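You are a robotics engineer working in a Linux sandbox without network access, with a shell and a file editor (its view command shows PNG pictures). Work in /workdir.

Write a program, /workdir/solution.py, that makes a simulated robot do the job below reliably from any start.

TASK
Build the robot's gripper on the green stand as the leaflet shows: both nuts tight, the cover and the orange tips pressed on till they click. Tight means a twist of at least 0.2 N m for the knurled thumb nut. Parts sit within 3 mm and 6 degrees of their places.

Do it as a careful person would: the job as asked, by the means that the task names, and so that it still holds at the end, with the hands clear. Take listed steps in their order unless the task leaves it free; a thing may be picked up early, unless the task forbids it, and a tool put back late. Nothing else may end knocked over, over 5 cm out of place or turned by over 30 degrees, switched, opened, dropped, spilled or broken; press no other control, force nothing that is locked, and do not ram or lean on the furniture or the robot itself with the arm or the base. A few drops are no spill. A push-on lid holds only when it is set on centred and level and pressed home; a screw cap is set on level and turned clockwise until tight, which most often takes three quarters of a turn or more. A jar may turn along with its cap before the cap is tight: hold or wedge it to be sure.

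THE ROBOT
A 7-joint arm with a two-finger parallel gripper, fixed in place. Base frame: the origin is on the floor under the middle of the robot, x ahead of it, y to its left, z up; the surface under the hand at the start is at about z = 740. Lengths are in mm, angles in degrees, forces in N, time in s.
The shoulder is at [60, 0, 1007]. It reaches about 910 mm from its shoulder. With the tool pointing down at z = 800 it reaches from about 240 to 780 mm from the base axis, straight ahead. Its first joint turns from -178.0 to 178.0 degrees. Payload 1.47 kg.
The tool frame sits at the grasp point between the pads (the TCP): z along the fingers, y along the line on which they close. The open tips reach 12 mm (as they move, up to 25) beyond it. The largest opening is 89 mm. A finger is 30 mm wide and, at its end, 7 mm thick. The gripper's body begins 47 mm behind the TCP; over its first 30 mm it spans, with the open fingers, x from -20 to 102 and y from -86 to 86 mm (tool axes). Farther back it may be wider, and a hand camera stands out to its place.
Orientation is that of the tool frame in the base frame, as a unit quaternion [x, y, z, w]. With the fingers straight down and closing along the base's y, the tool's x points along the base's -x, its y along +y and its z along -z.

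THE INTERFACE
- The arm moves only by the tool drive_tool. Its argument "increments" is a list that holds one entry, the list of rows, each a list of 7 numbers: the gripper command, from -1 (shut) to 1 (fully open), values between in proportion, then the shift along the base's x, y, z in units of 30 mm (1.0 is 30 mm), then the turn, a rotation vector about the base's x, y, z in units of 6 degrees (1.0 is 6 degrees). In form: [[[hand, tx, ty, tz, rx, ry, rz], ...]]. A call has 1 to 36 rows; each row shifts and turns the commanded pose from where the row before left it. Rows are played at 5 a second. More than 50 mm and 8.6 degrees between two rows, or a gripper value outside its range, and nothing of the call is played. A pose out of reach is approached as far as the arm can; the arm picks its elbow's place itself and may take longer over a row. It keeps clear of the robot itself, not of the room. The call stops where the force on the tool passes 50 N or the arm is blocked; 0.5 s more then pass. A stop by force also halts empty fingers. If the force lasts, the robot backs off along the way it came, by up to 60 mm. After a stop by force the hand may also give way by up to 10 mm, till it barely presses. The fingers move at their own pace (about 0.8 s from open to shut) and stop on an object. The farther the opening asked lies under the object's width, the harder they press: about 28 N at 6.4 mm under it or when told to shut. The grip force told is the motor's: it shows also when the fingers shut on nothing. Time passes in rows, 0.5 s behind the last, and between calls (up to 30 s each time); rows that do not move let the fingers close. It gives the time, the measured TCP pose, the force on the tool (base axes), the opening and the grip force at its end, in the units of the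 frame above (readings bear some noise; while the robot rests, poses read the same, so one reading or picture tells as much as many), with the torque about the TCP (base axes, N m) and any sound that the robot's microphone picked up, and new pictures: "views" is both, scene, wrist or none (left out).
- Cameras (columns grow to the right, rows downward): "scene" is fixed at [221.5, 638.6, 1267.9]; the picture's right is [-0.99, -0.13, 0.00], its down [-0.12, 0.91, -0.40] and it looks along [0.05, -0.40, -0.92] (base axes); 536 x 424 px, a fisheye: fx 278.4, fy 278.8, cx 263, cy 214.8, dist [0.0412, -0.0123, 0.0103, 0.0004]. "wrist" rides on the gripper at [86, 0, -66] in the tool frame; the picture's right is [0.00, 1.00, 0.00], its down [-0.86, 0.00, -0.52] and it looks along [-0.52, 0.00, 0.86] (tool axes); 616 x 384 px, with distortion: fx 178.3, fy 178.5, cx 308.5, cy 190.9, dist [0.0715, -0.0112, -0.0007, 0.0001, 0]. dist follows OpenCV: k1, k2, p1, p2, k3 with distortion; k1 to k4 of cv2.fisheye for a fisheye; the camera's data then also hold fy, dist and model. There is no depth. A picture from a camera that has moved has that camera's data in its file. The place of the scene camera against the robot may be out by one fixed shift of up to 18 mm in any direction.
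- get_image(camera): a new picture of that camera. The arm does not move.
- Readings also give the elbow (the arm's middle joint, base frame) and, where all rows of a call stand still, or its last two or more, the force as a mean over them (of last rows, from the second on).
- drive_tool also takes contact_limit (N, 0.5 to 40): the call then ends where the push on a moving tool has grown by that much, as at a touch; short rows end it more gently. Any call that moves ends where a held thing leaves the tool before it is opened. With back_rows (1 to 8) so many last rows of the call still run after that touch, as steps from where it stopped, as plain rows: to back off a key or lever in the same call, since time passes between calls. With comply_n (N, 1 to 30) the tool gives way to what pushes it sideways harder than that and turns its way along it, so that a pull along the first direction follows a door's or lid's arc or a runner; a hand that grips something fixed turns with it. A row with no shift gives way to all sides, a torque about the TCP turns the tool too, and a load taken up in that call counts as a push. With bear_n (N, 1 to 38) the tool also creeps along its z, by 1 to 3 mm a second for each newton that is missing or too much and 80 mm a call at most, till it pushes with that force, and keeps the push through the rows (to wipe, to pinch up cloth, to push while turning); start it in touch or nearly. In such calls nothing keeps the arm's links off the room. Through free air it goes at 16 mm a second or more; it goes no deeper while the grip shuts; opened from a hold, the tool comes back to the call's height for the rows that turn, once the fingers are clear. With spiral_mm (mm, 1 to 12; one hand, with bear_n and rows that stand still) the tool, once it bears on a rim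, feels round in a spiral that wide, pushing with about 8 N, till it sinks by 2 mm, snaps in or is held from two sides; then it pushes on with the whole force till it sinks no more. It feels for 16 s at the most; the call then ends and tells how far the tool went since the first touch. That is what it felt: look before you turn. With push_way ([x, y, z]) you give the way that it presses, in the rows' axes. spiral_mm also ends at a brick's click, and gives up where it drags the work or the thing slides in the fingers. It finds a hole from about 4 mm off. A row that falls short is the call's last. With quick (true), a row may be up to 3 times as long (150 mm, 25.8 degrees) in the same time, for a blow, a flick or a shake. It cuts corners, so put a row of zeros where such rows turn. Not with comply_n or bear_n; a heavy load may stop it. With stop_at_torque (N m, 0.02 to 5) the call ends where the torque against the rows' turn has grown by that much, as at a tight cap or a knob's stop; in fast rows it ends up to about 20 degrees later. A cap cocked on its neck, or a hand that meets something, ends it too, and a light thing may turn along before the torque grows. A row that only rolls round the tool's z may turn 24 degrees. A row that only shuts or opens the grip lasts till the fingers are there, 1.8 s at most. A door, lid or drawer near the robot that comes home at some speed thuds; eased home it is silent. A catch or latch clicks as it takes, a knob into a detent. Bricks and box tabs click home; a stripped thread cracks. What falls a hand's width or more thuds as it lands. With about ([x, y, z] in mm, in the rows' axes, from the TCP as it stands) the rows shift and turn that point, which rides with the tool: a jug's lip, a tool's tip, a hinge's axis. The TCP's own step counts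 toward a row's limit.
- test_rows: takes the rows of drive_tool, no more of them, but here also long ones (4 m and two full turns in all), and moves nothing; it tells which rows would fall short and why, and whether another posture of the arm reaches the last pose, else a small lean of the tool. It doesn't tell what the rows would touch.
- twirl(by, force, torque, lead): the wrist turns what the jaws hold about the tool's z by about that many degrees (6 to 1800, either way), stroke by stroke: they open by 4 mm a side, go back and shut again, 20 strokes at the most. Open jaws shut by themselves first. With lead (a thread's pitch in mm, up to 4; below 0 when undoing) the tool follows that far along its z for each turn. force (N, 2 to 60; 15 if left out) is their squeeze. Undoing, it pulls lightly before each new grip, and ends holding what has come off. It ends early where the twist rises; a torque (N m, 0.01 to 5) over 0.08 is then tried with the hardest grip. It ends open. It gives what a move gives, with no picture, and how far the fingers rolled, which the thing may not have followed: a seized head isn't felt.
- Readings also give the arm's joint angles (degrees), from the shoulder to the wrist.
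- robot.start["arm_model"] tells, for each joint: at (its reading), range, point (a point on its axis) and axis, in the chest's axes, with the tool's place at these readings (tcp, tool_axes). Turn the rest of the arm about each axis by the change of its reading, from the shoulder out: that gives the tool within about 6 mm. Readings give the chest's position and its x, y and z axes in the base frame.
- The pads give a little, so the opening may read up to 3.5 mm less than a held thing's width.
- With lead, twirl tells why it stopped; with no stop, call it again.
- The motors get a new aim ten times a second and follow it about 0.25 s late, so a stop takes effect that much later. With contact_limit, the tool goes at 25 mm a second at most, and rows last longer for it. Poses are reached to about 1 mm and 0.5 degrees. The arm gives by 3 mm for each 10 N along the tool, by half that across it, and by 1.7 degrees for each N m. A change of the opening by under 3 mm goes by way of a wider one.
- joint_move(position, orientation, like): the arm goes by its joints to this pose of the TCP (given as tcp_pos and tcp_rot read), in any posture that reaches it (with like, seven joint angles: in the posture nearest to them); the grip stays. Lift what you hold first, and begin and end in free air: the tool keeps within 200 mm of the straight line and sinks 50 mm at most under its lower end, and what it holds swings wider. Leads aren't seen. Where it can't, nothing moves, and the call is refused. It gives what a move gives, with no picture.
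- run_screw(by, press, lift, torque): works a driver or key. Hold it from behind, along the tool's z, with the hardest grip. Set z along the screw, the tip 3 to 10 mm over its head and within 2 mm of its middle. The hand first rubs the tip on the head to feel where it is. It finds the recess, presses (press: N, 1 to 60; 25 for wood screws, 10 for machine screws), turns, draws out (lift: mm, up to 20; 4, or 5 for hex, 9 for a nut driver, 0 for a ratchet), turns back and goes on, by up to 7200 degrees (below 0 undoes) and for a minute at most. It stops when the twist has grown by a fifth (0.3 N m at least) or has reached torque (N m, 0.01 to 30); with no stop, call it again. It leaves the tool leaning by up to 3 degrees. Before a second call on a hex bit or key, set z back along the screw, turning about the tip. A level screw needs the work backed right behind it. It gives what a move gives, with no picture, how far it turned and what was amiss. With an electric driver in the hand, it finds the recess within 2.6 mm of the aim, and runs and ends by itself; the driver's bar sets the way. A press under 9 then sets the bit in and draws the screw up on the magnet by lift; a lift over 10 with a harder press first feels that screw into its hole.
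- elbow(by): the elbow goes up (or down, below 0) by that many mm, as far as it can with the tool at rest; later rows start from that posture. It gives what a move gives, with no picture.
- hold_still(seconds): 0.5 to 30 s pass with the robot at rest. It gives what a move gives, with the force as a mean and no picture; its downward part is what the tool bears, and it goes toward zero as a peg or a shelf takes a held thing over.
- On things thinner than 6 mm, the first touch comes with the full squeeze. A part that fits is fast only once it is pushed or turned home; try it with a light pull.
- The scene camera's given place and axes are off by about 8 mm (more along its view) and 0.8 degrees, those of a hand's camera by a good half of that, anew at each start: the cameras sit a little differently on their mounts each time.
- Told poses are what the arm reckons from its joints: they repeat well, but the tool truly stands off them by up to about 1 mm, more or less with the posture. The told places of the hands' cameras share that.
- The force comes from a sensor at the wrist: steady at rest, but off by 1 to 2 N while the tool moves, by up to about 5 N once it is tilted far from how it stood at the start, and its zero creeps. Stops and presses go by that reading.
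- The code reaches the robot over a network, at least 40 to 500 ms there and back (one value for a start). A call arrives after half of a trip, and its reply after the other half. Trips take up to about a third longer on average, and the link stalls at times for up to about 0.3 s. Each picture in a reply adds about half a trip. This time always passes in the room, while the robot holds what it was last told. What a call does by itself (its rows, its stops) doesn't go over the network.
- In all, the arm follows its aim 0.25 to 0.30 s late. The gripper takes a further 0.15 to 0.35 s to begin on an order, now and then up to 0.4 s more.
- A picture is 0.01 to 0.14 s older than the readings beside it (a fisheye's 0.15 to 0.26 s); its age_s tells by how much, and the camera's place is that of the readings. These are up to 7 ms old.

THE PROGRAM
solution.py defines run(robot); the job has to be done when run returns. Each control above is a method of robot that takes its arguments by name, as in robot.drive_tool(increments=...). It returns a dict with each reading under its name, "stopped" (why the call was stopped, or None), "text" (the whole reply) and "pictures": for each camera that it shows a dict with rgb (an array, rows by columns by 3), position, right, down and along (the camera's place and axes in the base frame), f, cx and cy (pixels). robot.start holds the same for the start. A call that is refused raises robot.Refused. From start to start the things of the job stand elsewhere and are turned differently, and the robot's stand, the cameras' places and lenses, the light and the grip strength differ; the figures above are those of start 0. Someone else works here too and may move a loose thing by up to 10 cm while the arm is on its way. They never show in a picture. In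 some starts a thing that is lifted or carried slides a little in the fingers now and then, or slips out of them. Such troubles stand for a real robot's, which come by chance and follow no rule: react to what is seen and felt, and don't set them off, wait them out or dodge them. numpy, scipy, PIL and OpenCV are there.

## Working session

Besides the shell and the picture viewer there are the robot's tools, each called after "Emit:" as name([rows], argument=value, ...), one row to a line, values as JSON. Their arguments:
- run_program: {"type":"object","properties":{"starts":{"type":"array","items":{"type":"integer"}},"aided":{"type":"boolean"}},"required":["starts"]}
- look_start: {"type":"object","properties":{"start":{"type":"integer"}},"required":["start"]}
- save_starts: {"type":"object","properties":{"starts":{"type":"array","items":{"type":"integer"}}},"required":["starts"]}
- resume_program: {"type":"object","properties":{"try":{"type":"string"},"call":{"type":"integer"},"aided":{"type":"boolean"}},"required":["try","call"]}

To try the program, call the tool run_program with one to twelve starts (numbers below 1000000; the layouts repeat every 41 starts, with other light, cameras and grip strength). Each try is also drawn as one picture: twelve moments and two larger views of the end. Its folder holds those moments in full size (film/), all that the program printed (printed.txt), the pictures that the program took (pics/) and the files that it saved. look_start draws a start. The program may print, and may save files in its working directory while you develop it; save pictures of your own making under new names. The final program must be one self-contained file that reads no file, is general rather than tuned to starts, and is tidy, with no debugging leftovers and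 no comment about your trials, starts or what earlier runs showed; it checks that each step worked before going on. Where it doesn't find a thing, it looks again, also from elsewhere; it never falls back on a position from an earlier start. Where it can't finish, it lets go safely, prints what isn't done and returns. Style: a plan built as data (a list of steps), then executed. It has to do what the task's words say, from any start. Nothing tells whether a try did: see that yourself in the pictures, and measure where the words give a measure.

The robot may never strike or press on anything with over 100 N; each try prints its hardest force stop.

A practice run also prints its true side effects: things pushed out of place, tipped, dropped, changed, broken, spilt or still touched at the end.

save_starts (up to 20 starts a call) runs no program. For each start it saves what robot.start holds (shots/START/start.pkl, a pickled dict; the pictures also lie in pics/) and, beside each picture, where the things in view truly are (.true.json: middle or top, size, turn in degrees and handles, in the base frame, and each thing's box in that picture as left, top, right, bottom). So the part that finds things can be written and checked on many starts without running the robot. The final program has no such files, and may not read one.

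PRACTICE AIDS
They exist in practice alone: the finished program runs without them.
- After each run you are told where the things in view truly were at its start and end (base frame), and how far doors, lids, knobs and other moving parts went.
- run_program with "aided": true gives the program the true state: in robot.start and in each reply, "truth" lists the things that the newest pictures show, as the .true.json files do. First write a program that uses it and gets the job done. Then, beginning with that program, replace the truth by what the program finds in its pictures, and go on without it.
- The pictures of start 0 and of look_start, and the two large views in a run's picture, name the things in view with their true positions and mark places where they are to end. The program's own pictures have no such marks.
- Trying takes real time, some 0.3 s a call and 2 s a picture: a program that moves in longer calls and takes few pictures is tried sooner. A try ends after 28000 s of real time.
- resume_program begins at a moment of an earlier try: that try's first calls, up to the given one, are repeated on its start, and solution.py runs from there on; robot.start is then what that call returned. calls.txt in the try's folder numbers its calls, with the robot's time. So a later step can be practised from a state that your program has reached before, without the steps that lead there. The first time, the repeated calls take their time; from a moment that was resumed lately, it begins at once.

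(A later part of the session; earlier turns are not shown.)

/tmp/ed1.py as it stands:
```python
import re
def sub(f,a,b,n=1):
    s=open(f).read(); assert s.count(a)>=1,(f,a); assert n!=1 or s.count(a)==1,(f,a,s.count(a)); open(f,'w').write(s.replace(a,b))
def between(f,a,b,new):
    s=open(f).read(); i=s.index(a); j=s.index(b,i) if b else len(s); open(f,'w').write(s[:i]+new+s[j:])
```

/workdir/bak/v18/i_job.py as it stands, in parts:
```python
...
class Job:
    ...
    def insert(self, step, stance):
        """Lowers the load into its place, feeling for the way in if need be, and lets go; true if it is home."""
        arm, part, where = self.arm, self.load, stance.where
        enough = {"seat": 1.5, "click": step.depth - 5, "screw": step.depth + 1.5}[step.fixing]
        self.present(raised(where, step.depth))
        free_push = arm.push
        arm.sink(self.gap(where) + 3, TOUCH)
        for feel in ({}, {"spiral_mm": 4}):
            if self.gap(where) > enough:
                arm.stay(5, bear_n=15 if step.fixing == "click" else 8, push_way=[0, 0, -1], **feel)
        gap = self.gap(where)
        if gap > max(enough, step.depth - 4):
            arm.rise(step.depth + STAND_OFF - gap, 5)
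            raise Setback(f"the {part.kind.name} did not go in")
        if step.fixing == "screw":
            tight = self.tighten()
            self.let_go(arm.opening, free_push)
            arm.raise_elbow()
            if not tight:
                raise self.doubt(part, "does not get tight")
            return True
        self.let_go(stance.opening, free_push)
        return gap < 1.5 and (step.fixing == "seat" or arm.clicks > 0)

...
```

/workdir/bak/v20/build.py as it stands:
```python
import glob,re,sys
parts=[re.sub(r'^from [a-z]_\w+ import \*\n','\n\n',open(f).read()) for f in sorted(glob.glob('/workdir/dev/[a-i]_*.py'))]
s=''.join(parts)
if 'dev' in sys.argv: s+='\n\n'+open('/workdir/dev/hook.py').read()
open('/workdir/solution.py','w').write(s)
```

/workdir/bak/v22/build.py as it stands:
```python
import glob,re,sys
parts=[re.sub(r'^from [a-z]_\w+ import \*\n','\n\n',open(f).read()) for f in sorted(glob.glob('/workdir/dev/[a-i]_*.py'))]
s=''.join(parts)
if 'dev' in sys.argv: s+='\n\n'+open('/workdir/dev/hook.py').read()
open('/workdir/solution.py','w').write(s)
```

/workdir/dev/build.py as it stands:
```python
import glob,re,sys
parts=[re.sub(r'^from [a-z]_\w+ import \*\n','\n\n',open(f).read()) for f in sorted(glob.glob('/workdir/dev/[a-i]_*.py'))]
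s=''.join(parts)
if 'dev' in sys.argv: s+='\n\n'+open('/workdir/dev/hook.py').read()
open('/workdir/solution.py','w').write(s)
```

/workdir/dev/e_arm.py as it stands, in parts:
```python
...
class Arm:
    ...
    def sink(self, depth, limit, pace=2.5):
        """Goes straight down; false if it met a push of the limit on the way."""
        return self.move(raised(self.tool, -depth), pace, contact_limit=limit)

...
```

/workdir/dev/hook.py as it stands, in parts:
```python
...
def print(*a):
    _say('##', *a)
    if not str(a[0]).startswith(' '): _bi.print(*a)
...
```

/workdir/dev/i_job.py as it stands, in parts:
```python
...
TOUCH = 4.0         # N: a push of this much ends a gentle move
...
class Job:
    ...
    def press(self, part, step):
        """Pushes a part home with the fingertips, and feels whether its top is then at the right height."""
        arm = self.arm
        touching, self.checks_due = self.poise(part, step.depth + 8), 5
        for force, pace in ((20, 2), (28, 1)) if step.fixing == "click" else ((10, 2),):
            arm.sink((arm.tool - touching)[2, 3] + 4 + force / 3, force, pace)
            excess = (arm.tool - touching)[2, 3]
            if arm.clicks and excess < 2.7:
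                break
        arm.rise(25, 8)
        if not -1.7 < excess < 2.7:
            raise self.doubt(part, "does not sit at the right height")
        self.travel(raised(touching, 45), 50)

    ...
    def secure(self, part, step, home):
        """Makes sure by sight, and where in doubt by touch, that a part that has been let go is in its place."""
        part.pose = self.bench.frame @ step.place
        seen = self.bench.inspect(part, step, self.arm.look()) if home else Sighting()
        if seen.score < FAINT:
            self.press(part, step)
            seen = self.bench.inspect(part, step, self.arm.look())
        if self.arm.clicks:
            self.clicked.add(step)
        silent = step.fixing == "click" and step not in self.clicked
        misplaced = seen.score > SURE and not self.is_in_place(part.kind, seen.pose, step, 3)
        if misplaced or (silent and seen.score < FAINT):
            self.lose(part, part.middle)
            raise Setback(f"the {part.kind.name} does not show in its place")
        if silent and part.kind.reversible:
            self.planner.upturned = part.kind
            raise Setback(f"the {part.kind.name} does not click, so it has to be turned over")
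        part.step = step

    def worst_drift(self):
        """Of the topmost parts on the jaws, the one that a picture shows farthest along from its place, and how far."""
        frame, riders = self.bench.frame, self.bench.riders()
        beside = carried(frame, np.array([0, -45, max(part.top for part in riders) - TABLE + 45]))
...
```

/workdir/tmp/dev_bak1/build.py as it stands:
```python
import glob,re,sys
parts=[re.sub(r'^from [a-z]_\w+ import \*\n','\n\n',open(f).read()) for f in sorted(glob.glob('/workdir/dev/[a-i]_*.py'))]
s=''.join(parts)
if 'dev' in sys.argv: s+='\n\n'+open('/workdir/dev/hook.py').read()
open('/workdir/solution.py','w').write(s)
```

```bash
cd /workdir; cat dev/h_grasp.py
```

```text
from g_bench import *
# ---------------------------------------------------------------- choosing grasps and routes

COMING = ((14, 0), (8, 1.5), (28, 2))       # how much wider than a part the hand opens, and what that costs
LEAVING = ((10, 0), (6, 1))
WRIST = skin(plain_shape(disc(60, corners=8), 120).solids, 25) - 60 * UP


@dataclass(eq=False)
class Hold:
    """The tool's pose in the frame of a part: as it comes, and once the pads have squared the part up."""
    approach: np.ndarray
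    tool: np.ndarray
    width: float
    square: bool            # it is firm and exact enough for fitting the part
    cost: float


@dataclass
class Stance:
    """A part's pose, and how far the hand opens around it there."""
    cost: float = np.inf
    where: np.ndarray = None
    opening: int = 0


@dataclass
class Grasp:
    hold: Hold
    pick: Stance
    put: Stance
    direct: bool = False    # the part goes straight to its place, not to a spot where it is gripped anew

    @property
    def cost(self):
        return self.hold.cost + self.pick.cost + self.put.cost


@lru_cache(maxsize=None)
def holds(kind):
    """All ways to hold a kind, the plainest first: tilted in the pads' plane, shifted, shallow or askew."""
    tilts = [0] + [sign * tilt for tilt in (*range(10, 91, 8), 100, 112, 135, 158) for sign in (1, -1)]
    sides = (0, 180) if kind.symmetry == 360 else (0,)
    variants = [*product((0, -5, 5, -10, 10), (False, True), [0]), *product((0, -10, 10), [False], (-10, 10, -20, 20))]
    found = []
    for (rank, grip), side, tilt, (shift, shallow, skew) in product(enumerate(kind.grips), sides, tilts, variants):
        depth = min(grip.pinch - grip.tips, 2.5 if shallow else 7 if tilt else np.inf)
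        pinch = level(z=grip.pinch, yaw=side) @ pose(turn=grip.turn) @ pose(turn=(0, tilt, 0)) @ DOWN
        back = level(shift, 0, depth - tip_reach(grip.width))
        lean = pose(turn=(skew, 0, 0)) @ level(z=np.tan(np.radians(abs(skew))) * grip.width / 4)
        cost = 1.5 * rank + bool(tilt) + 0.04 * shift ** 2 + 7 * shallow + 0.8 * abs(skew)
        square = abs(tilt) < 40 and not (shallow or skew or grip.turn == ENDWISE)
        found.append(Hold(pinch @ lean @ back, pinch @ back, grip.width, square, cost))
    return sorted(found, key=lambda hold: hold.cost)


def corner_holds(kind):
    """Holds in which the hand leans far over one end of a flat part and pinches it with the corners of its pads."""
    grip, found = kind.grips[0], []
    for tilt in (62, 68, 56):
        tool = pose((5, 0, 0), (0, tilt, 0)) @ DOWN @ level(z=-tip_reach(grip.width))
        tool = raised(tool, grip.tips - carried(tool, hand_corners(grip.width))[:, 2].min())
        found.append(Hold(tool, tool, grip.width, False, len(found)))
    return found


def hindrance(shape, points, up):
    """A cost for points in a shape's frame: infinite if they touch it, high if they would on their way up."""
    near = points[norm(points - shape.middle) < shape.radius + 40]
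    if shape.distance(near).min(initial=9) <= 1:
        return np.inf
    gap = min(shape.distance(near + lift * up).min(initial=9) for lift in (8, 16, 28, 40))
    return 5 * np.clip(1.5 - gap, 0, 5)


class Planner:
    """Finds poses and paths in which the hand is within reach and clear of what stands on the bench."""

    def __init__(self, arm, bench):
        self.arm, self.bench = arm, bench
        self.shunned = []       # tool poses that have not worked
        self.worn = Counter()   # how often a part has been put down again from a grip of each width
        self.upturned = None    # the kind of a flat part that is known to lie on its wrong face

    def crowding(self, points, ignore=None):
        """Zero for points with ample room at their sides, infinite for points that touch something."""
        if any(self.bench.clearance(points[::stride], ignore, 2) < 1 for stride in (17, 1)):
            return np.inf
        return 0.2 * (7 - self.bench.clearance(points + 6 * UP, ignore, 7)) ** 2

    def stance(self, part, tool, width, poses, slacks, bound=np.inf):
        """The best of a part's poses for a tool pose in its frame, if it costs less than a bound."""
        best, poses = Stance(bound), np.reshape(poses, (-1, 4, 4))
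        tools = poses @ tool
        lowest = (tools[:, 2, :3] @ hand_corners(round(width)).T).min(1) + tools[:, 2, 3]
        underneath = (poses[:, 2, 2] > 0.7) & (np.abs(tools[:, 2, 1]) > 0.55)       # a finger would topple the part
        if lowest.max(initial=0) < TABLE + 1:
            return Stance()
        strains = np.where((lowest > TABLE + 1) & ~underneath, self.arm.strain(tools), np.inf)
        for other in self.shunned:
            alike = (tools[:, :3, :3] * other[:3, :3]).sum((1, 2)) > 2.9
            strains += 25 * (alike & (norm((tools - other)[:, :2, 3]) < 25))
        for index, (slack, extra) in product(np.argsort(strains)[:np.sum(strains < bound)], slacks):
            opening, cost = round(width + slack), strains[index] + extra
            if cost < best.cost:
                cost += hindrance(part.shape, carried(tool, hand_points(opening)), poses[index][2, :3])
            if cost < best.cost:
                hand = carried(tools[index], np.vstack([hand_points(opening), hand_points(round(width))]))
                cost += self.crowding(np.vstack([hand, self.arm.wrist(tools[index]) + WRIST]), part)
                if cost < best.cost:
                    best = Stance(cost, poses[index], opening)
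        return best if best.opening else Stance()

    def transfer(self, part, options, sources, targets, bound=np.inf):
        """The cheapest grasp among some holds that takes a part from one of some poses to one of some others."""
        best = None
        for hold in within(25, options):
            if hold.cost < bound:
                pick = self.stance(part, hold.approach, hold.width, sources, COMING, bound - hold.cost)
                if pick.opening:
                    put = self.stance(part, hold.tool, hold.width, targets, LEAVING, bound - hold.cost - pick.cost)
                    if put.opening:
                        best = Grasp(hold, pick, put)
                        bound = best.cost
        return best

    def parking(self, part, rests):
        """Poses at free spots in which a part may be put down in some resting poses."""
        poses = np.array([level(*spot, yaw) @ rest for spot in self.bench.free_spots(part, self.arm.shoulder)
                          for rest in rests for yaw in range(0, 360, 30)]).reshape(-1, 4, 4)
        return poses[[self.bench.clearance(carried(where, part_points(part.kind)), part, 12) > 10 for where in poses]]

    def grasp(self, part, step, place):
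        """The best way to take a part to its place, or else to a spot where it can be gripped better."""
        kind, options = part.kind, holds(part.kind)
        if kind is self.upturned:
            return self.overturning(part)
        picks, places = twins(kind, part.pose), twins(kind, place)
        square = options[:1] if step.fixing == "screw" else [hold for hold in options if hold.square]
        direct = self.transfer(part, square, [pick for pick in picks if tilt_of(pick) < 3], places)
        if part.step:
            return direct and replace(direct, direct=True)
        detour = 7 + min(self.stance(part, options[0].tool, options[0].width, places, LEAVING).cost, 20)
        gain = direct.cost - detour if direct else np.inf
        options = [replace(hold, cost=hold.cost + 4 * max(self.worn[hold.width] - 1, 0)) for hold in options]
        parked = self.transfer(part, options, picks, self.parking(part, [np.eye(4)]), gain) if gain > 0 else None
        if direct:
            return parked or replace(direct, direct=True)
        return parked if parked and parked.cost < 22 else self.righting(part, options, parked)

    def righting(self, part, options, best):
        """The best grasp so far, or a better one that sets a fallen part down nearly upright or lays it handier."""
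        kind = part.kind
        picks, standing = twins(kind, part.pose), self.parking(part, [np.eye(4), *tipped_poses(kind, 30)])
        total = best.cost if best else np.inf
        tipped = self.transfer(part, options, picks, standing, total - 3)
        if tipped:
            best, total = tipped, tipped.cost + 3
        sides = [[twin for where in self.parking(part, [rest]) for twin in twins(kind, where, 90)]
                 for rest in resting_poses(kind) if 80 < tilt_of(rest) < 120]
        for lying in within(60, sides):
            second = self.transfer(part, options, lying, standing, min(total - 4, 30))
            first = second and self.transfer(part, options, picks, twins(kind, second.pick.where), total - second.cost)
            if first:
                best, total = first, first.cost + second.cost
        return best or self.transfer(part, options, picks, sum(sides, []))

    def overturning(self, part):
        """A grasp that sets a flat part on its end so that it falls on its other face, or else lays it handier."""
        kind, picks, past_upright = part.kind, twins(part.kind, part.pose), pose(turn=(0, -115, 0))
        foot = min(carried(past_upright, kind.shape.corners), key=lambda corner: corner[2])
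        on_end = level(kind.shape.size[0] / 2 - foot[0], 0, -foot[2]) @ past_upright
        return (self.transfer(part, corner_holds(kind), picks, self.parking(part, [on_end]), 24)
                or self.transfer(part, holds(kind), picks, self.parking(part, [np.eye(4)])))

    def headroom(self, tool, points, floor):
        """How far a pose has to rise for its points to clear everything; infinite if that does not help."""
        points = carried(tool, points)
        for lift in max(0, TABLE + floor - points[:, 2].min()) + np.arange(0, 200, 10):
            if self.bench.clearance(points + lift * UP, limit=12) > 10:
                return lift
        return np.inf

    def path(self, corners, points, floor):
        """Straight legs through some poses, raised over whatever is in the way; None if that does not help."""
        poses, spin = [self.arm.tool], self.arm.joints[6]
        for corner in corners:
            poses += self.arm.line(poses[-1], corner, 25, spin)
            spin = self.arm.spin(corner)
        lifts = [0] + [self.headroom(tool, points, floor) for tool in poses[1:-1]] + [0]
        if not np.isfinite(lifts).all():
            return None
        heights = ndimage.maximum_filter1d([tool[2, 3] + lift for tool, lift in zip(poses, lifts)], 3)
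        heights = (heights - 15 * np.abs(np.subtract.outer(*[range(len(poses))] * 2))).max(1)
        poses = [raised(tool, height - tool[2, 3]) for tool, height in zip(poses, heights)]
        return self.arm.line(self.arm.tool, poses[0], 14) + poses[1:] + self.arm.line(poses[-1], corners[-1], 14)

    def route(self, goal, points, floor):
        """Poses to a goal that keep points of the tool frame clear and above a floor; direct ones, or by a hub."""
        ends = (self.arm.tool, goal)
        hub = carried(self.bench.frame, np.array([0, -90, 0])) * [1, 1, 0] + (ends[0] + goal)[2, 3] / 2 * UP
        swung = [level(yaw=self.arm.azimuth(hub) - self.arm.azimuth(end[:3, 3])) @ end for end in ends]
        detours = [[], [tool_pose(hub, *split(end)) for end in swung], [tool_pose(hub, *split(end)) for end in ends],
                   [tool_pose(hub, split(end)[0]) for end in swung]]
        best, fewest = None, np.inf
        for detour in detours:
            poses = self.path(detour + [goal], points, floor)
            short = self.arm.shortfall(poses) if poses else [True]
            if not short[-1] and sum(short) < fewest:
                best, fewest = poses, sum(short)
            if not fewest:
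                break
        return best

    def viewpoint(self, eye, spin=0):
        """A tool pose with the wrist at some spin that puts the camera near a point, looking down; or None."""
        arm, outward = self.arm, self.arm.azimuth(eye)
        lean = lean_toward(outward, np.clip((arm.distance(eye) - 400) / 6, 0, 31))
        tool = tool_pose((0, 0, 0), outward - 180 - spin, lean)
        tool[:3, 3] = eye - carried(tool, WRIST_CAMERA)
        tool[:3, 3] += heading(outward) * max(0, 280 - arm.distance(tool[:3, 3]))
        inward = (self.bench.frame - tool)[:3, 3] * [1, 1, 0] - heading(outward) * 150
        for share in np.arange(0, 0.6, 0.1):
            trial = level(*inward * share) @ tool
            if np.isfinite(arm.strain(trial)) and self.bench.clearance(carried(trial, hand_points(8))) > 25:
                return trial
        return None

    def fingertips_on(self, part):
        """The tool pose, upright if possible, and the opening that set the fingertips on a part's top; or None."""
        corners = carried(part.pose, part.shape.corners)
        crown, along = corners[corners[:, 2] > part.top - 1].mean(0), bearing(part.pose[:, 0])
        for angle in (0, 30, 45):
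            options = []
            for opening, yaw, side in product((1, 12), range(0, 360, 90), range(0, 360 if angle else 1, 45)):
                tool = tool_pose(crown, along + yaw, heading(along + side) * angle) @ level(z=-tip_reach(opening))
                tool = raised(tool, crown[2] - carried(tool, hand_corners(opening))[:, 2].min())
                room = self.crowding(carried(raised(tool, 2), hand_points(opening)), part)
                options.append((self.arm.strain(tool) + room + 0.3 * opening, tool, opening))
            cost, tool, opening = min(options, key=lambda option: option[0])
            if np.isfinite(cost):
                return tool, opening
        return None

    def way_out(self, part):
        """The shift that draws a part, and the hand on it, away from its neighbours and into easy reach."""
        bench = self.bench
        points = np.vstack([carried(part.pose, part_points(part.kind)), carried(self.arm.tool, hand_points(1))])

        def merit(shift):
            room = sum(bench.clearance(points + shift * share, part, 25) for share in (0.3, 0.6, 1))
            remote = max(abs(self.arm.distance(part.middle + shift) - 480) - 130, 0)
            return room - remote + 100 * bench.top[bench.cell(part.middle + 2 * shift)]

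        return max(45 * heading(np.arange(0, 360, 30)), key=merit)
```

```bash
cd /workdir; sed -n 325,350p runs/027_start174/log.txt | cut -c1-250; grep -n "def sink" -A22 dev/e_arm.py
```

```text
245 422.4 drive 3 {'contact_limit': 12} [-72.3, -168.9, 32.7] y134.7 t0.2 F [1.0, 0.1, -1.3] w 56.0 j-12,6,-37 
247 425.9 drive 13  [-0.3, 1.1, 137.3] y-179.8 t0.3 F [0.8, 0.1, -1.2] w 56.0 j-10,6,-92 
248 427.1 drive 2 {'views': 'wrist'} [-0.5, 0.8, 137.4] y-179.9 t0.3 F [0.9, 0.3, -1.2] w 56.0 j-10,6,-92 
## hand cover TRUTH d[-1.4, -0.1, 0.2] yaw0.0 tilt180 tool x [-1.0, -0.0, 0.0]
249 428.1 drive 1  [0.6, 0.0, 137.2] y-179.9 t0.3 F [0.9, 0.2, -1.3] w 56.0 j-10,6,-92 
## gap 43.6 [0.6, -0.1]
250 432.5 drive 19 {'contact_limit': 4.0} [0.2, 0.5, 93.9] y-179.9 t0.4 F [0.8, 0.4, -1.4] w 56.0 j-9,6,-93 stopped in row 19: the force on the tool changed by as much as was asked; the commanded pose now lies on the row's line, as far along as the t
## gap 0.3 [0.3, 0.4]
## gap 0.3 [0.3, 0.4]
## gap 0.3 [0.3, 0.4]
## gap 0.3 [0.3, 0.4]
251 433.4 drive 1  [0.2, 0.5, 93.7] y-179.8 t0.3 F [0.8, 0.5, -0.9] w 56.0 j-9,6,-93 
252 434.7 drive 1  [0.2, 0.5, 93.8] y-179.8 t0.3 F [0.9, 0.0, -0.4] w 65.5 j-9,6,-93 
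253 435.9 drive 3  [0.2, 0.6, 113.5] y-179.8 t0.3 F [0.9, 0.1, -0.1] w 65.5 j-9,5,-92 
## touch cover [0.0, 0.0, 102.3] y90.0 t0.0 1
255 439.8 drive 15  [0.3, 0.6, 139.2] y89.8 t0.3 F [0.6, 0.1, -0.5] w 0.0 j-24,14,-7 
256 440.6 drive 1  [0.2, 0.4, 140.2] y89.9 t0.3 F [1.0, -0.1, -0.4] w 0.0 j-24,14,-7 
257 446.4 drive 25 {'contact_limit': 20} [0.2, 0.4, 102.6] y89.8 t0.2 F [-6.1, -5.7, 16.7] w 0.0 j-23,15,-8 
258 449.1 drive 14 {'contact_limit': 28} [0.6, 1.4, 102.9] y89.8 t0.1 F [-0.6, -0.7, 2.3] w 0.0 j-22,15,-8 stopped in row 11: the force on the tool passed its limit at 50 N (the readings are from after the stop); the commanded pose is now the measure
259 450.6 drive 4  [0.4, 1.8, 127.1] y89.9 t0.1 F [0.3, 0.6, -0.4] w 0.0 j-23,14,-7 
260 451.4 drive 1  [0.5, 1.4, 136.9] y89.8 t0.3 F [0.5, 0.9, -0.6] w 0.0 j-23,13,-7 
262 453.3 drive 3  [-0.1, 0.7, 147.1] y89.8 t0.3 F [0.9, 0.4, -0.4] w 49.6 j-23,13,-7 
263 454.4 drive 2 {'views': 'wrist'} [-0.1, 0.7, 147.1] y89.8 t0.3 F [0.7, 0.4, -0.3] w 49.6 j-23,13,-7 
## relocate cover 0.77 [-0.1, 0.3, 0.0] TRUTH d[-0.1, 0.4, 0.0] yaw0.1 tilt180
## Setback: the cover does not click, so it has to be turned over.
265 456.6 drive 4  [-0.1, -44.7, 145.2] y90.3 t0.4 F [0.7, 0.2, -0.6] w 9.2 j-24,10,-6 
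134:    def sink(self, depth, limit, pace=2.5):
135-        """Goes straight down; false if it met a push of the limit on the way."""
136-        return self.move(raised(self.tool, -depth), pace, contact_limit=limit)
137-
138-    def align(self, goal, point):
139-        """Takes a pose, and corrects until a point given in the tool frame is where that pose puts it."""
140-        for attempt in range(5):
141-            aim = goal.copy()
142-            askew = norm(turn_of(goal @ inverse(self.tool))) > 0.5
143-            if not askew:
144-                aim[:3, :3] = self.tool[:3, :3]
145-            aim[:3, 3] += carried(goal, point) - carried(aim, point)
146-            error = (aim - self.tool)[:3, 3]
147-            if norm(error[:2]) < 0.5 + 0.15 * attempt and abs(error[2]) < 0.9 and (not askew or attempt > 1):
148-                break
149-            if not self.move(aim, 10):
150-                return False
151-        return norm(carried(goal, point) - carried(self.tool, point)) < 2.5
152-
153-    def stay(self, rows, **options):
154-        return self.follow([self.tool] * rows, **options)
155-
156-    def grip(self, opening):
```

```bash
cd /workdir/dev; cp -r /workdir/dev /workdir/bak/v27 2>/dev/null; python build.py; cd ..; wc -l solution.py; awk 'length>120' solution.py | wc -l; python -m pyflakes solution.py 2>&1 | head; grep -n "open(\|pickle\|print(\|truth\|np.save\|imwrite" solution.py; head -40 solution.py; head -5 runs/026_start192/calls.txt; grep -c "" runs/026_start192/calls.txt; grep -n "snap" runs/026_start192/calls.txt | head -3
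```

```text
2119 solution.py
0
python3.13: No module named pyflakes
2089:                print(f"Setback: {setback}.")
2112:        print("The gripper is built.")
2115:        print(f"Stopped: {trouble}. Not done: {', '.join(step.kind.name for step in left)}.")
import re
import time
from collections import Counter
from contextlib import suppress
from copy import copy
from dataclasses import dataclass, replace
from functools import lru_cache
from itertools import product, takewhile

import cv2
import numpy as np
from scipy import ndimage
from scipy.spatial import ConvexHull
from scipy.spatial.transform import Rotation

TABLE = 740.0
UP = np.array([0.0, 0.0, 1.0])


def within(seconds, items):
    """The items, for as long as working through them has taken less than some computing time."""
    end = time.process_time() + seconds
    return takewhile(lambda _: time.process_time() < end, items)


# ---------------------------------------------------------------- poses (4 x 4 matrices, mm and degrees)

def pose(at=(0, 0, 0), turn=(0, 0, 0)):
    """The pose at a point, turned by a rotation vector."""
    matrix = np.eye(4)
    matrix[:3, :3] = cv2.Rodrigues(np.radians(np.asarray(turn, float)))[0]
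    matrix[:3, 3] = at
    return matrix


def level(x=0.0, y=0.0, z=0.0, yaw=0.0):
    return pose((x, y, z), (0, 0, yaw))


def inverse(matrix):
1 2.4 s drive_tool
2 3.2 s drive_tool
3 4.3 s drive_tool
4 6.0 s drive_tool
5 10.9 s drive_tool
426
```

```bash
cd /workdir; grep -h "contact_limit': 28" runs/02[3-7]_start*/log.txt | cut -c1-200; echo; grep -h "snap" runs/02[5-6]_start*/log.txt | awk '{print $5,$6,$7,$8}' | sed 's/\[.*//' | sort | uniq -c; grep -h "contact_limit': 20" runs/02[5-6]_start*/log.txt | cut -c1-170 | head -50
```

```text
974 2756.5 drive 12 {'contact_limit': 28} [-0.0, 1.9, 101.1] y89.8 t0.4 F [-8.1, -12.2, 32.4] w 0.0 j-7,5,2 
345 818.8 drive 15 {'contact_limit': 28} [-0.7, 0.2, 103.2] y90.1 t0.1 F [-0.7, -0.5, 1.7] w 0.0 j-15,6,15 stopped in row 14: the force on the tool changed by as much as was asked; the commanded pose 
715 1680.6 drive 14 {'contact_limit': 28} [-0.6, 1.3, 102.6] y90.2 t0.2 F [-12.8, -14.7, 41.0] w 0.0 j15,-8,11 
403 1131.6 drive 14 {'contact_limit': 28} [-0.8, -0.1, 102.6] y89.9 t0.1 F [0.5, -0.2, 0.7] w 0.0 j28,-11,21 stopped in row 14: the force on the tool changed by as much as was asked; the commanded pos
355 767.9 drive 14 {'contact_limit': 28} [-0.7, 3.0, 102.4] y90.4 t0.1 F [-0.7, -1.4, 4.2] w 0.0 j-1,0,6 stopped in row 12: the force on the tool changed by as much as was asked; the commanded pose no
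299 591.0 drive 14 {'contact_limit': 28} [0.3, 1.1, 102.7] y90.1 t0.3 F [-20.6, -2.4, 39.6] w 0.0 j-4,3,4 
395 781.5 drive 14 {'contact_limit': 28} [-0.9, 3.3, 103.0] y90.1 t0.2 F [-1.9, 0.5, 3.7] w 0.0 j10,-6,11 stopped in row 12: the force on the tool changed by as much as was asked; the commanded pose n
258 449.1 drive 14 {'contact_limit': 28} [0.6, 1.4, 102.9] y89.8 t0.1 F [-0.6, -0.7, 2.3] w 0.0 j-22,15,-8 stopped in row 11: the force on the tool passed its limit at 50 N (the readings are from afte
330 623.2 drive 15 {'contact_limit': 28} [-0.2, 0.7, 103.0] y89.7 t0.2 F [0.0, 0.2, 1.7] w 0.0 j9,0,-3 stopped in row 15: the force on the tool changed by as much as was asked; the commanded pose now 
267 554.9 drive 14 {'contact_limit': 28} [-0.4, 1.0, 102.0] y90.3 t0.3 F [-10.0, -17.2, 35.2] w 0.0 j-9,6,10 

     54 {'bear_n': 15} 
      5 {'contact_limit': 20} 
     14 {'contact_limit': 4.0} 
320 926.7 drive 25 {'contact_limit': 20} [0.1, -0.3, 102.3] y90.2 t0.1 F [0.4, -0.3, 1.9] w 0.0 j0,0,7 stopped in row 25: the force on the tool changed by as much as was 
395 1075.2 drive 17 {'contact_limit': 20} [-29.5, 0.8, 175.8] y89.8 t0.2 F [0.6, 0.0, 2.2] w 0.0 j21,-4,13 stopped in row 17: the force on the tool changed by as much as 
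428 1140.1 drive 17 {'contact_limit': 20} [30.0, 1.4, 175.6] y90.2 t0.1 F [-2.1, -2.7, 17.6] w 0.0 j20,-3,6 
456 1096.9 drive 24 {'contact_limit': 20} [0.0, -0.1, 102.4] y89.8 t0.2 F [-0.4, -0.1, 1.7] w 0.0 j13,-6,11 stopped in row 24: the force on the tool changed by as much as
647 1440.1 drive 17 {'contact_limit': 20} [-30.2, 1.1, 175.7] y89.8 t0.2 F [-2.3, -3.9, 15.9] w 0.0 j22,-8,15 
677 1487.4 drive 17 {'contact_limit': 20} [29.2, 1.0, 175.7] y90.3 t0.1 F [-4.6, -3.8, 17.1] w 0.0 j22,-8,8 
266 757.5 drive 25 {'contact_limit': 20} [0.2, 0.2, 102.2] y90.1 t0.1 F [-4.9, -7.2, 17.1] w 0.0 j11,-6,15 
367 934.1 drive 17 {'contact_limit': 20} [-30.8, 0.5, 175.7] y90.3 t0.1 F [-3.3, -4.8, 15.1] w 0.0 j21,-8,20 
398 988.7 drive 16 {'contact_limit': 20} [29.2, 0.3, 175.6] y89.8 t0.2 F [-3.1, -3.3, 14.8] w 0.0 j18,-7,13 
310 861.2 drive 25 {'contact_limit': 20} [-0.3, -0.0, 102.7] y90.3 t0.1 F [-9.4, -0.3, 17.2] w 0.0 j-7,4,4 heard: snap
409 1040.7 drive 17 {'contact_limit': 20} [-29.7, 1.9, 176.0] y90.4 t0.4 F [-4.6, -0.5, 16.1] w 0.0 j-16,8,4 
445 1101.6 drive 17 {'contact_limit': 20} [30.3, 0.9, 175.8] y89.9 t0.3 F [-4.4, 0.2, 16.2] w 0.0 j-18,9,-1 
299 912.8 drive 25 {'contact_limit': 20} [-0.5, 0.1, 102.5] y90.1 t0.1 F [-0.4, -0.4, 1.1] w 0.0 j7,-3,3 stopped in row 25: the force on the tool changed by as much as wa
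396 1101.5 drive 17 {'contact_limit': 20} [-30.1, 0.6, 175.4] y90.2 t0.0 F [-2.7, -3.7, 15.5] w 0.0 j12,-4,7 
431 1171.1 drive 17 {'contact_limit': 20} [29.5, 0.7, 175.5] y90.1 t0.3 F [-4.3, -2.9, 17.2] w 0.0 j12,-4,1 
348 848.0 drive 25 {'contact_limit': 20} [-0.0, -0.1, 102.8] y89.9 t0.2 F [-5.8, -7.1, 16.6] w 0.0 j13,-8,6 
439 992.5 drive 17 {'contact_limit': 20} [-29.8, 1.0, 176.0] y90.3 t0.4 F [-1.7, -4.3, 15.2] w 0.0 j18,-9,9 
470 1046.1 drive 17 {'contact_limit': 20} [29.4, 0.6, 176.1] y90.2 t0.1 F [-3.9, -3.8, 16.7] w 0.0 j12,-6,2 
307 827.3 drive 24 {'contact_limit': 20} [0.3, 0.2, 102.2] y90.2 t0.1 F [-0.5, -0.6, 1.3] w 0.0 j0,0,11 stopped in row 24: the force on the tool changed by as much as was
409 1012.8 drive 17 {'contact_limit': 20} [-29.5, 1.3, 175.4] y90.3 t0.3 F [-2.6, -5.6, 16.7] w 0.0 j3,-1,14 
442 1069.3 drive 16 {'contact_limit': 20} [30.0, 0.4, 175.6] y90.2 t0.3 F [-4.2, -3.6, 15.3] w 0.0 j5,-1,9 
304 789.1 drive 25 {'contact_limit': 20} [0.3, 0.3, 102.6] y89.8 t0.1 F [-0.3, -0.8, 1.7] w 0.0 j24,-9,13 stopped in row 25: the force on the tool changed by as much as w
383 914.2 drive 17 {'contact_limit': 20} [-29.9, 1.2, 175.9] y90.2 t0.1 F [-3.1, -4.2, 19.0] w 0.0 j21,-4,13 
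413 963.9 drive 17 {'contact_limit': 20} [29.8, 0.8, 175.9] y90.4 t0.2 F [-4.0, -3.7, 17.4] w 0.0 j14,-2,5 
289 748.5 drive 25 {'contact_limit': 20} [0.5, -0.4, 102.0] y90.0 t0.1 F [-0.2, -2.0, 1.0] w 0.0 j15,-6,22 stopped in row 25: the force on the tool changed by as much as 
372 880.1 drive 17 {'contact_limit': 20} [-30.2, 0.2, 175.6] y90.1 t0.3 F [-2.2, -6.9, 16.4] w 0.0 j20,-6,25 
405 930.5 drive 17 {'contact_limit': 20} [29.3, 1.3, 175.4] y90.2 t0.1 F [-3.3, -6.1, 16.6] w 0.0 j22,-5,18 
306 920.5 drive 24 {'contact_limit': 20} [-0.3, -0.1, 101.9] y89.8 t0.1 F [-1.5, -0.5, 2.1] w 0.0 j1,0,7 heard: snap | stopped in row 24: the force on the tool changed by
388 1074.1 drive 17 {'contact_limit': 20} [-29.6, 0.2, 175.1] y90.2 t0.4 F [-5.3, -5.7, 15.9] w 0.0 j-1,0,8 
419 1135.7 drive 17 {'contact_limit': 20} [29.6, 0.6, 175.2] y90.2 t0.4 F [-4.7, -3.7, 15.9] w 0.0 j5,-1,4 
353 881.0 drive 24 {'contact_limit': 20} [-0.2, 0.0, 102.2] y90.2 t0.2 F [-2.9, -6.7, 16.4] w 0.0 j0,0,10 heard: snap
430 1012.7 drive 17 {'contact_limit': 20} [-29.6, 1.1, 175.5] y89.8 t0.3 F [-2.0, -4.7, 13.0] w 0.0 j-11,6,9 
461 1065.7 drive 17 {'contact_limit': 20} [29.0, 0.7, 175.5] y90.2 t0.3 F [-2.2, -3.2, 13.5] w 0.0 j-11,5,4 
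337 850.6 drive 25 {'contact_limit': 20} [-0.5, -0.0, 102.7] y89.8 t0.2 F [-0.4, 0.2, 0.6] w 0.0 j-21,9,6 stopped in row 25: the force on the tool changed by as much as w
572 1242.4 drive 17 {'contact_limit': 20} [-30.1, 1.0, 176.1] y90.2 t0.1 F [-3.3, -5.1, 18.1] w 0.0 j30,-7,21 
604 1294.5 drive 17 {'contact_limit': 20} [29.7, 0.8, 176.1] y90.3 t0.2 F [-3.9, -3.5, 16.2] w 0.0 j29,-6,13 
310 826.2 drive 24 {'contact_limit': 20} [0.1, -0.2, 102.3] y90.3 t0.3 F [0.2, -0.1, 1.3] w 0.0 j15,-5,4 stopped in row 24: the force on the tool changed by as much as wa
404 980.0 drive 17 {'contact_limit': 20} [-29.8, 1.1, 175.3] y89.8 t0.1 F [-3.5, -4.5, 18.1] w 0.0 j10,-1,6 
436 1031.0 drive 17 {'contact_limit': 20} [29.2, 0.7, 175.8] y89.8 t0.1 F [-0.6, -0.5, 2.2] w 0.0 j4,0,-1 stopped in row 17: the force on the tool changed by as much as w
301 764.1 drive 24 {'contact_limit': 20} [-0.1, 0.3, 102.9] y89.9 t0.2 F [-0.4, -0.3, 1.0] w 0.0 j-6,3,15 stopped in row 24: the force on the tool changed by as much as w
375 888.2 drive 17 {'contact_limit': 20} [-30.7, 0.8, 175.9] y90.0 t0.3 F [-3.9, -2.0, 14.5] w 0.0 j-1,0,20 
409 939.2 drive 17 {'contact_limit': 20} [29.6, 0.6, 175.9] y90.0 t0.4 F [-5.1, -0.5, 15.0] w 0.0 j-3,1,13 
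312 832.0 drive 25 {'contact_limit': 20} [-0.2, 0.6, 103.3] y89.6 t0.2 F [-0.4, 0.1, 1.4] w 0.0 j19,-2,-1 stopped in row 25: the force on the tool changed by as much as w
396 970.0 drive 17 {'contact_limit': 20} [-29.9, 0.6, 176.7] y90.2 t0.1 F [-0.6, -0.2, 2.1] w 0.0 j27,2,-2 stopped in row 17: the force on the tool changed by as much as 
429 1024.1 drive 17 {'contact_limit': 20} [30.6, 0.7, 176.8] y90.0 t0.1 F [-0.7, 0.3, 2.0] w 0.0 j4,0,-8 stopped in row 17: the force on the tool changed by as much as wa
332 799.3 drive 25 {'contact_limit': 20} [0.2, 0.4, 103.2] y89.8 t0.3 F [-0.6, 0.0, 1.2] w 0.0 j-17,7,14 heard: snap | stopped in row 25: the force on the tool changed by
344 815.4 drive 25 {'contact_limit': 20} [-0.5, -0.2, 103.3] y90.1 t0.1 F [-0.7, -0.5, 1.7] w 0.0 j-15,6,15 stopped in row 25: the force on the tool changed by as much as
428 945.1 drive 17 {'contact_limit': 20} [-30.4, 1.6, 176.4] y89.7 t0.3 F [-4.8, -1.9, 17.5] w 0.0 j-6,1,21 
461 995.6 drive 17 {'contact_limit': 20} [29.0, 0.7, 176.3] y90.4 t0.2 F [-5.3, -0.9, 18.6] w 0.0 j-5,1,15 
320 906.0 drive 25 {'contact_limit': 20} [-0.8, 0.9, 102.2] y90.2 t0.1 F [-4.2, -7.2, 15.6] w 0.0 j10,-7,19 
```

```bash
cd /workdir/dev; grep -n "push" e_arm.py | head; python - <<'E'
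exec(open('/tmp/ed1.py').read())
sub('i_job.py','''        for force, pace in ((20, 2), (28, 1)) if step.fixing == "click" else ((10, 2),):
            arm.sink((arm.tool - touching)[2, 3] + 4 + force / 3, force, pace)
''','''        free_push = arm.push
        for force, pace in ((20, 2), (30, 1)) if step.fixing == "click" else ((10, 2),):
            arm.sink((arm.tool - touching)[2, 3] + 4 + force / 3, max(force + free_push - arm.push, TOUCH), pace)
''')
sub('i_job.py','''        part.step = step

    def worst_drift''','''        part.step = step
        fastened = " and tight" * (step.fixing == "screw") + " and has clicked" * (step in self.clicked)
        print(f"The {part.kind.name} is in its place{fastened}.")

    def worst_drift''')
E
grep -n "clicked\|clicks" *.py | grep -v "^t_\|hook\|^tr" ; grep -n "^PLAN" -B22 -A18 f_parts.py
```

```text
48:    def push(self):
135:        """Goes straight down; false if it met a push of the limit on the way."""
e_arm.py:37:        self.clicks = self.pops = 0
e_arm.py:115:        self.clicks += "snap" in heard or "click" in heard
i_job.py:34:        self.clicked = set()        # steps whose parts have been heard to click
i_job.py:396:            if arm.clicks and excess < 2.7:
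i_job.py:417:        if self.arm.clicks:
i_job.py:418:            self.clicked.add(step)
i_job.py:419:        silent = step.fixing == "click" and step not in self.clicked
i_job.py:428:        fastened = " and tight" * (step.fixing == "screw") + " and has clicked" * (step in self.clicked)
i_job.py:461:        """A pop means that a part which had clicked has come loose, so all of them have to be pressed again."""
i_job.py:463:            self.arm.pops = self.arm.clicks = 0
i_job.py:499:        self.arm.clicks = self.rolled = 0
48-
49-STAND = stand_shape()
50-COVER_REST = plain_shape(oblong(42, 72), 11.5)
51-LEAFLET = leaflet_shape()
52-WALL = plain_shape(span(2, 400, -2000, 2000), 1000, span(-28, 400, -2000, 2000))
53-DOWEL_SEATS = (level(-24, 0, 5), level(24, 0, 5))
54-
55-
56-@dataclass(eq=False)
57-class Step:
58-    """A part's place in the stand's frame, the height at which it first meets the assembly, and how it is fixed."""
59-    kind: Kind
60-    place: np.ndarray
61-    entry: float
62-    fixing: str = "seat"
63-    jaw: str = None         # the jaw with which it slides along the housing
64-
65-    @property
66-    def depth(self):
67-        return self.entry - self.place[2, 3]
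68-
69-
70:PLAN = [
71-    Step(DOWEL, level(-35.8, 0, 16), 30),
72-    Step(DOWEL, level(35.8, 0, 16), 30),
73-    Step(RING, level(0, 0, 16), 30),
74-    Step(HOUSING, level(0, 0, 30), 50),
75-    Step(NUT, level(-85, 0, 40), 48, "screw"),
76-    Step(NUT, level(85, 0, 40), 48, "screw"),
77-    Step(PINION, level(0, 0, 56), 76.5),
78-    Step(JAW, level(-36, 0, 56), 70, jaw="left"),
79-    Step(JAW, level(36, 0, 56, 180), 70, jaw="right"),
80-    Step(COVER, level(0, 0, 70), 99.5, "click"),
81-    Step(FINGER, level(-36, 0, 81.5), 99.5, jaw="left"),
82-    Step(FINGER, level(36, 0, 81.5, 180), 99.5, jaw="right"),
83-    Step(TIP, level(-30, 0, 129.4), 143.5, "click", jaw="left"),
84-    Step(TIP, level(30, 0, 129.4), 143.5, "click", jaw="right"),
85-]
86-NEEDED = Counter(step.kind for step in PLAN)
87-
88-
```

```bash
cd /workdir/dev; python - <<'E'
exec(open('/tmp/ed1.py').read())
sub('i_job.py','''        fastened = " and tight" * (step.fixing == "screw") + " and has clicked" * (step in self.clicked)
        print(f"The {part.kind.name} is in its place{fastened}.")
''','''        fastened = {"seat": "", "screw": " and tight", "click": "" if silent else " and has clicked"}
        print(f"The {part.kind.name} is in its place{fastened[step.fixing]}.")
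''')
E
sed -n 44,52p e_arm.py; python build.py; cd ..; python -c "import ast;ast.parse(open('solution.py').read())"; awk 'length>120' solution.py | wc -l; tail -22 solution.py; cp solution.py bak/solution_clean_v28.py; cp -r dev bak/v28
```

```text
    def opening(self):
        return self.reading["grip_width"]

    @property
    def push(self):
        return self.reading["wrist_force"][2]

    @property
    def stop(self):
0
        if self.load:
            arm.sink(arm.tool[2, 3] - TABLE, TOUCH)
            self.let_go(self.width + 10, arm.push)
        if self.bench:
            away = carried(self.bench.frame, np.array([0, -120, 260]))
            self.travel(tool_pose(away, arm.azimuth(away) - 180))


def run(robot):
    job = Job(robot)
    try:
        job.take_stock()
        for count in range(1, len(PLAN) + 1):
            job.carry_out(PLAN[:count])
        print("The gripper is built.")
    except (Stuck, robot.Refused) as trouble:
        left = job.bench.pending(PLAN) if job.bench else PLAN
        print(f"Stopped: {trouble}. Not done: {', '.join(step.kind.name for step in left)}.")
    try:
        job.withdraw()
    except (Setback, robot.Refused):
        job.arm.rise(60)
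```

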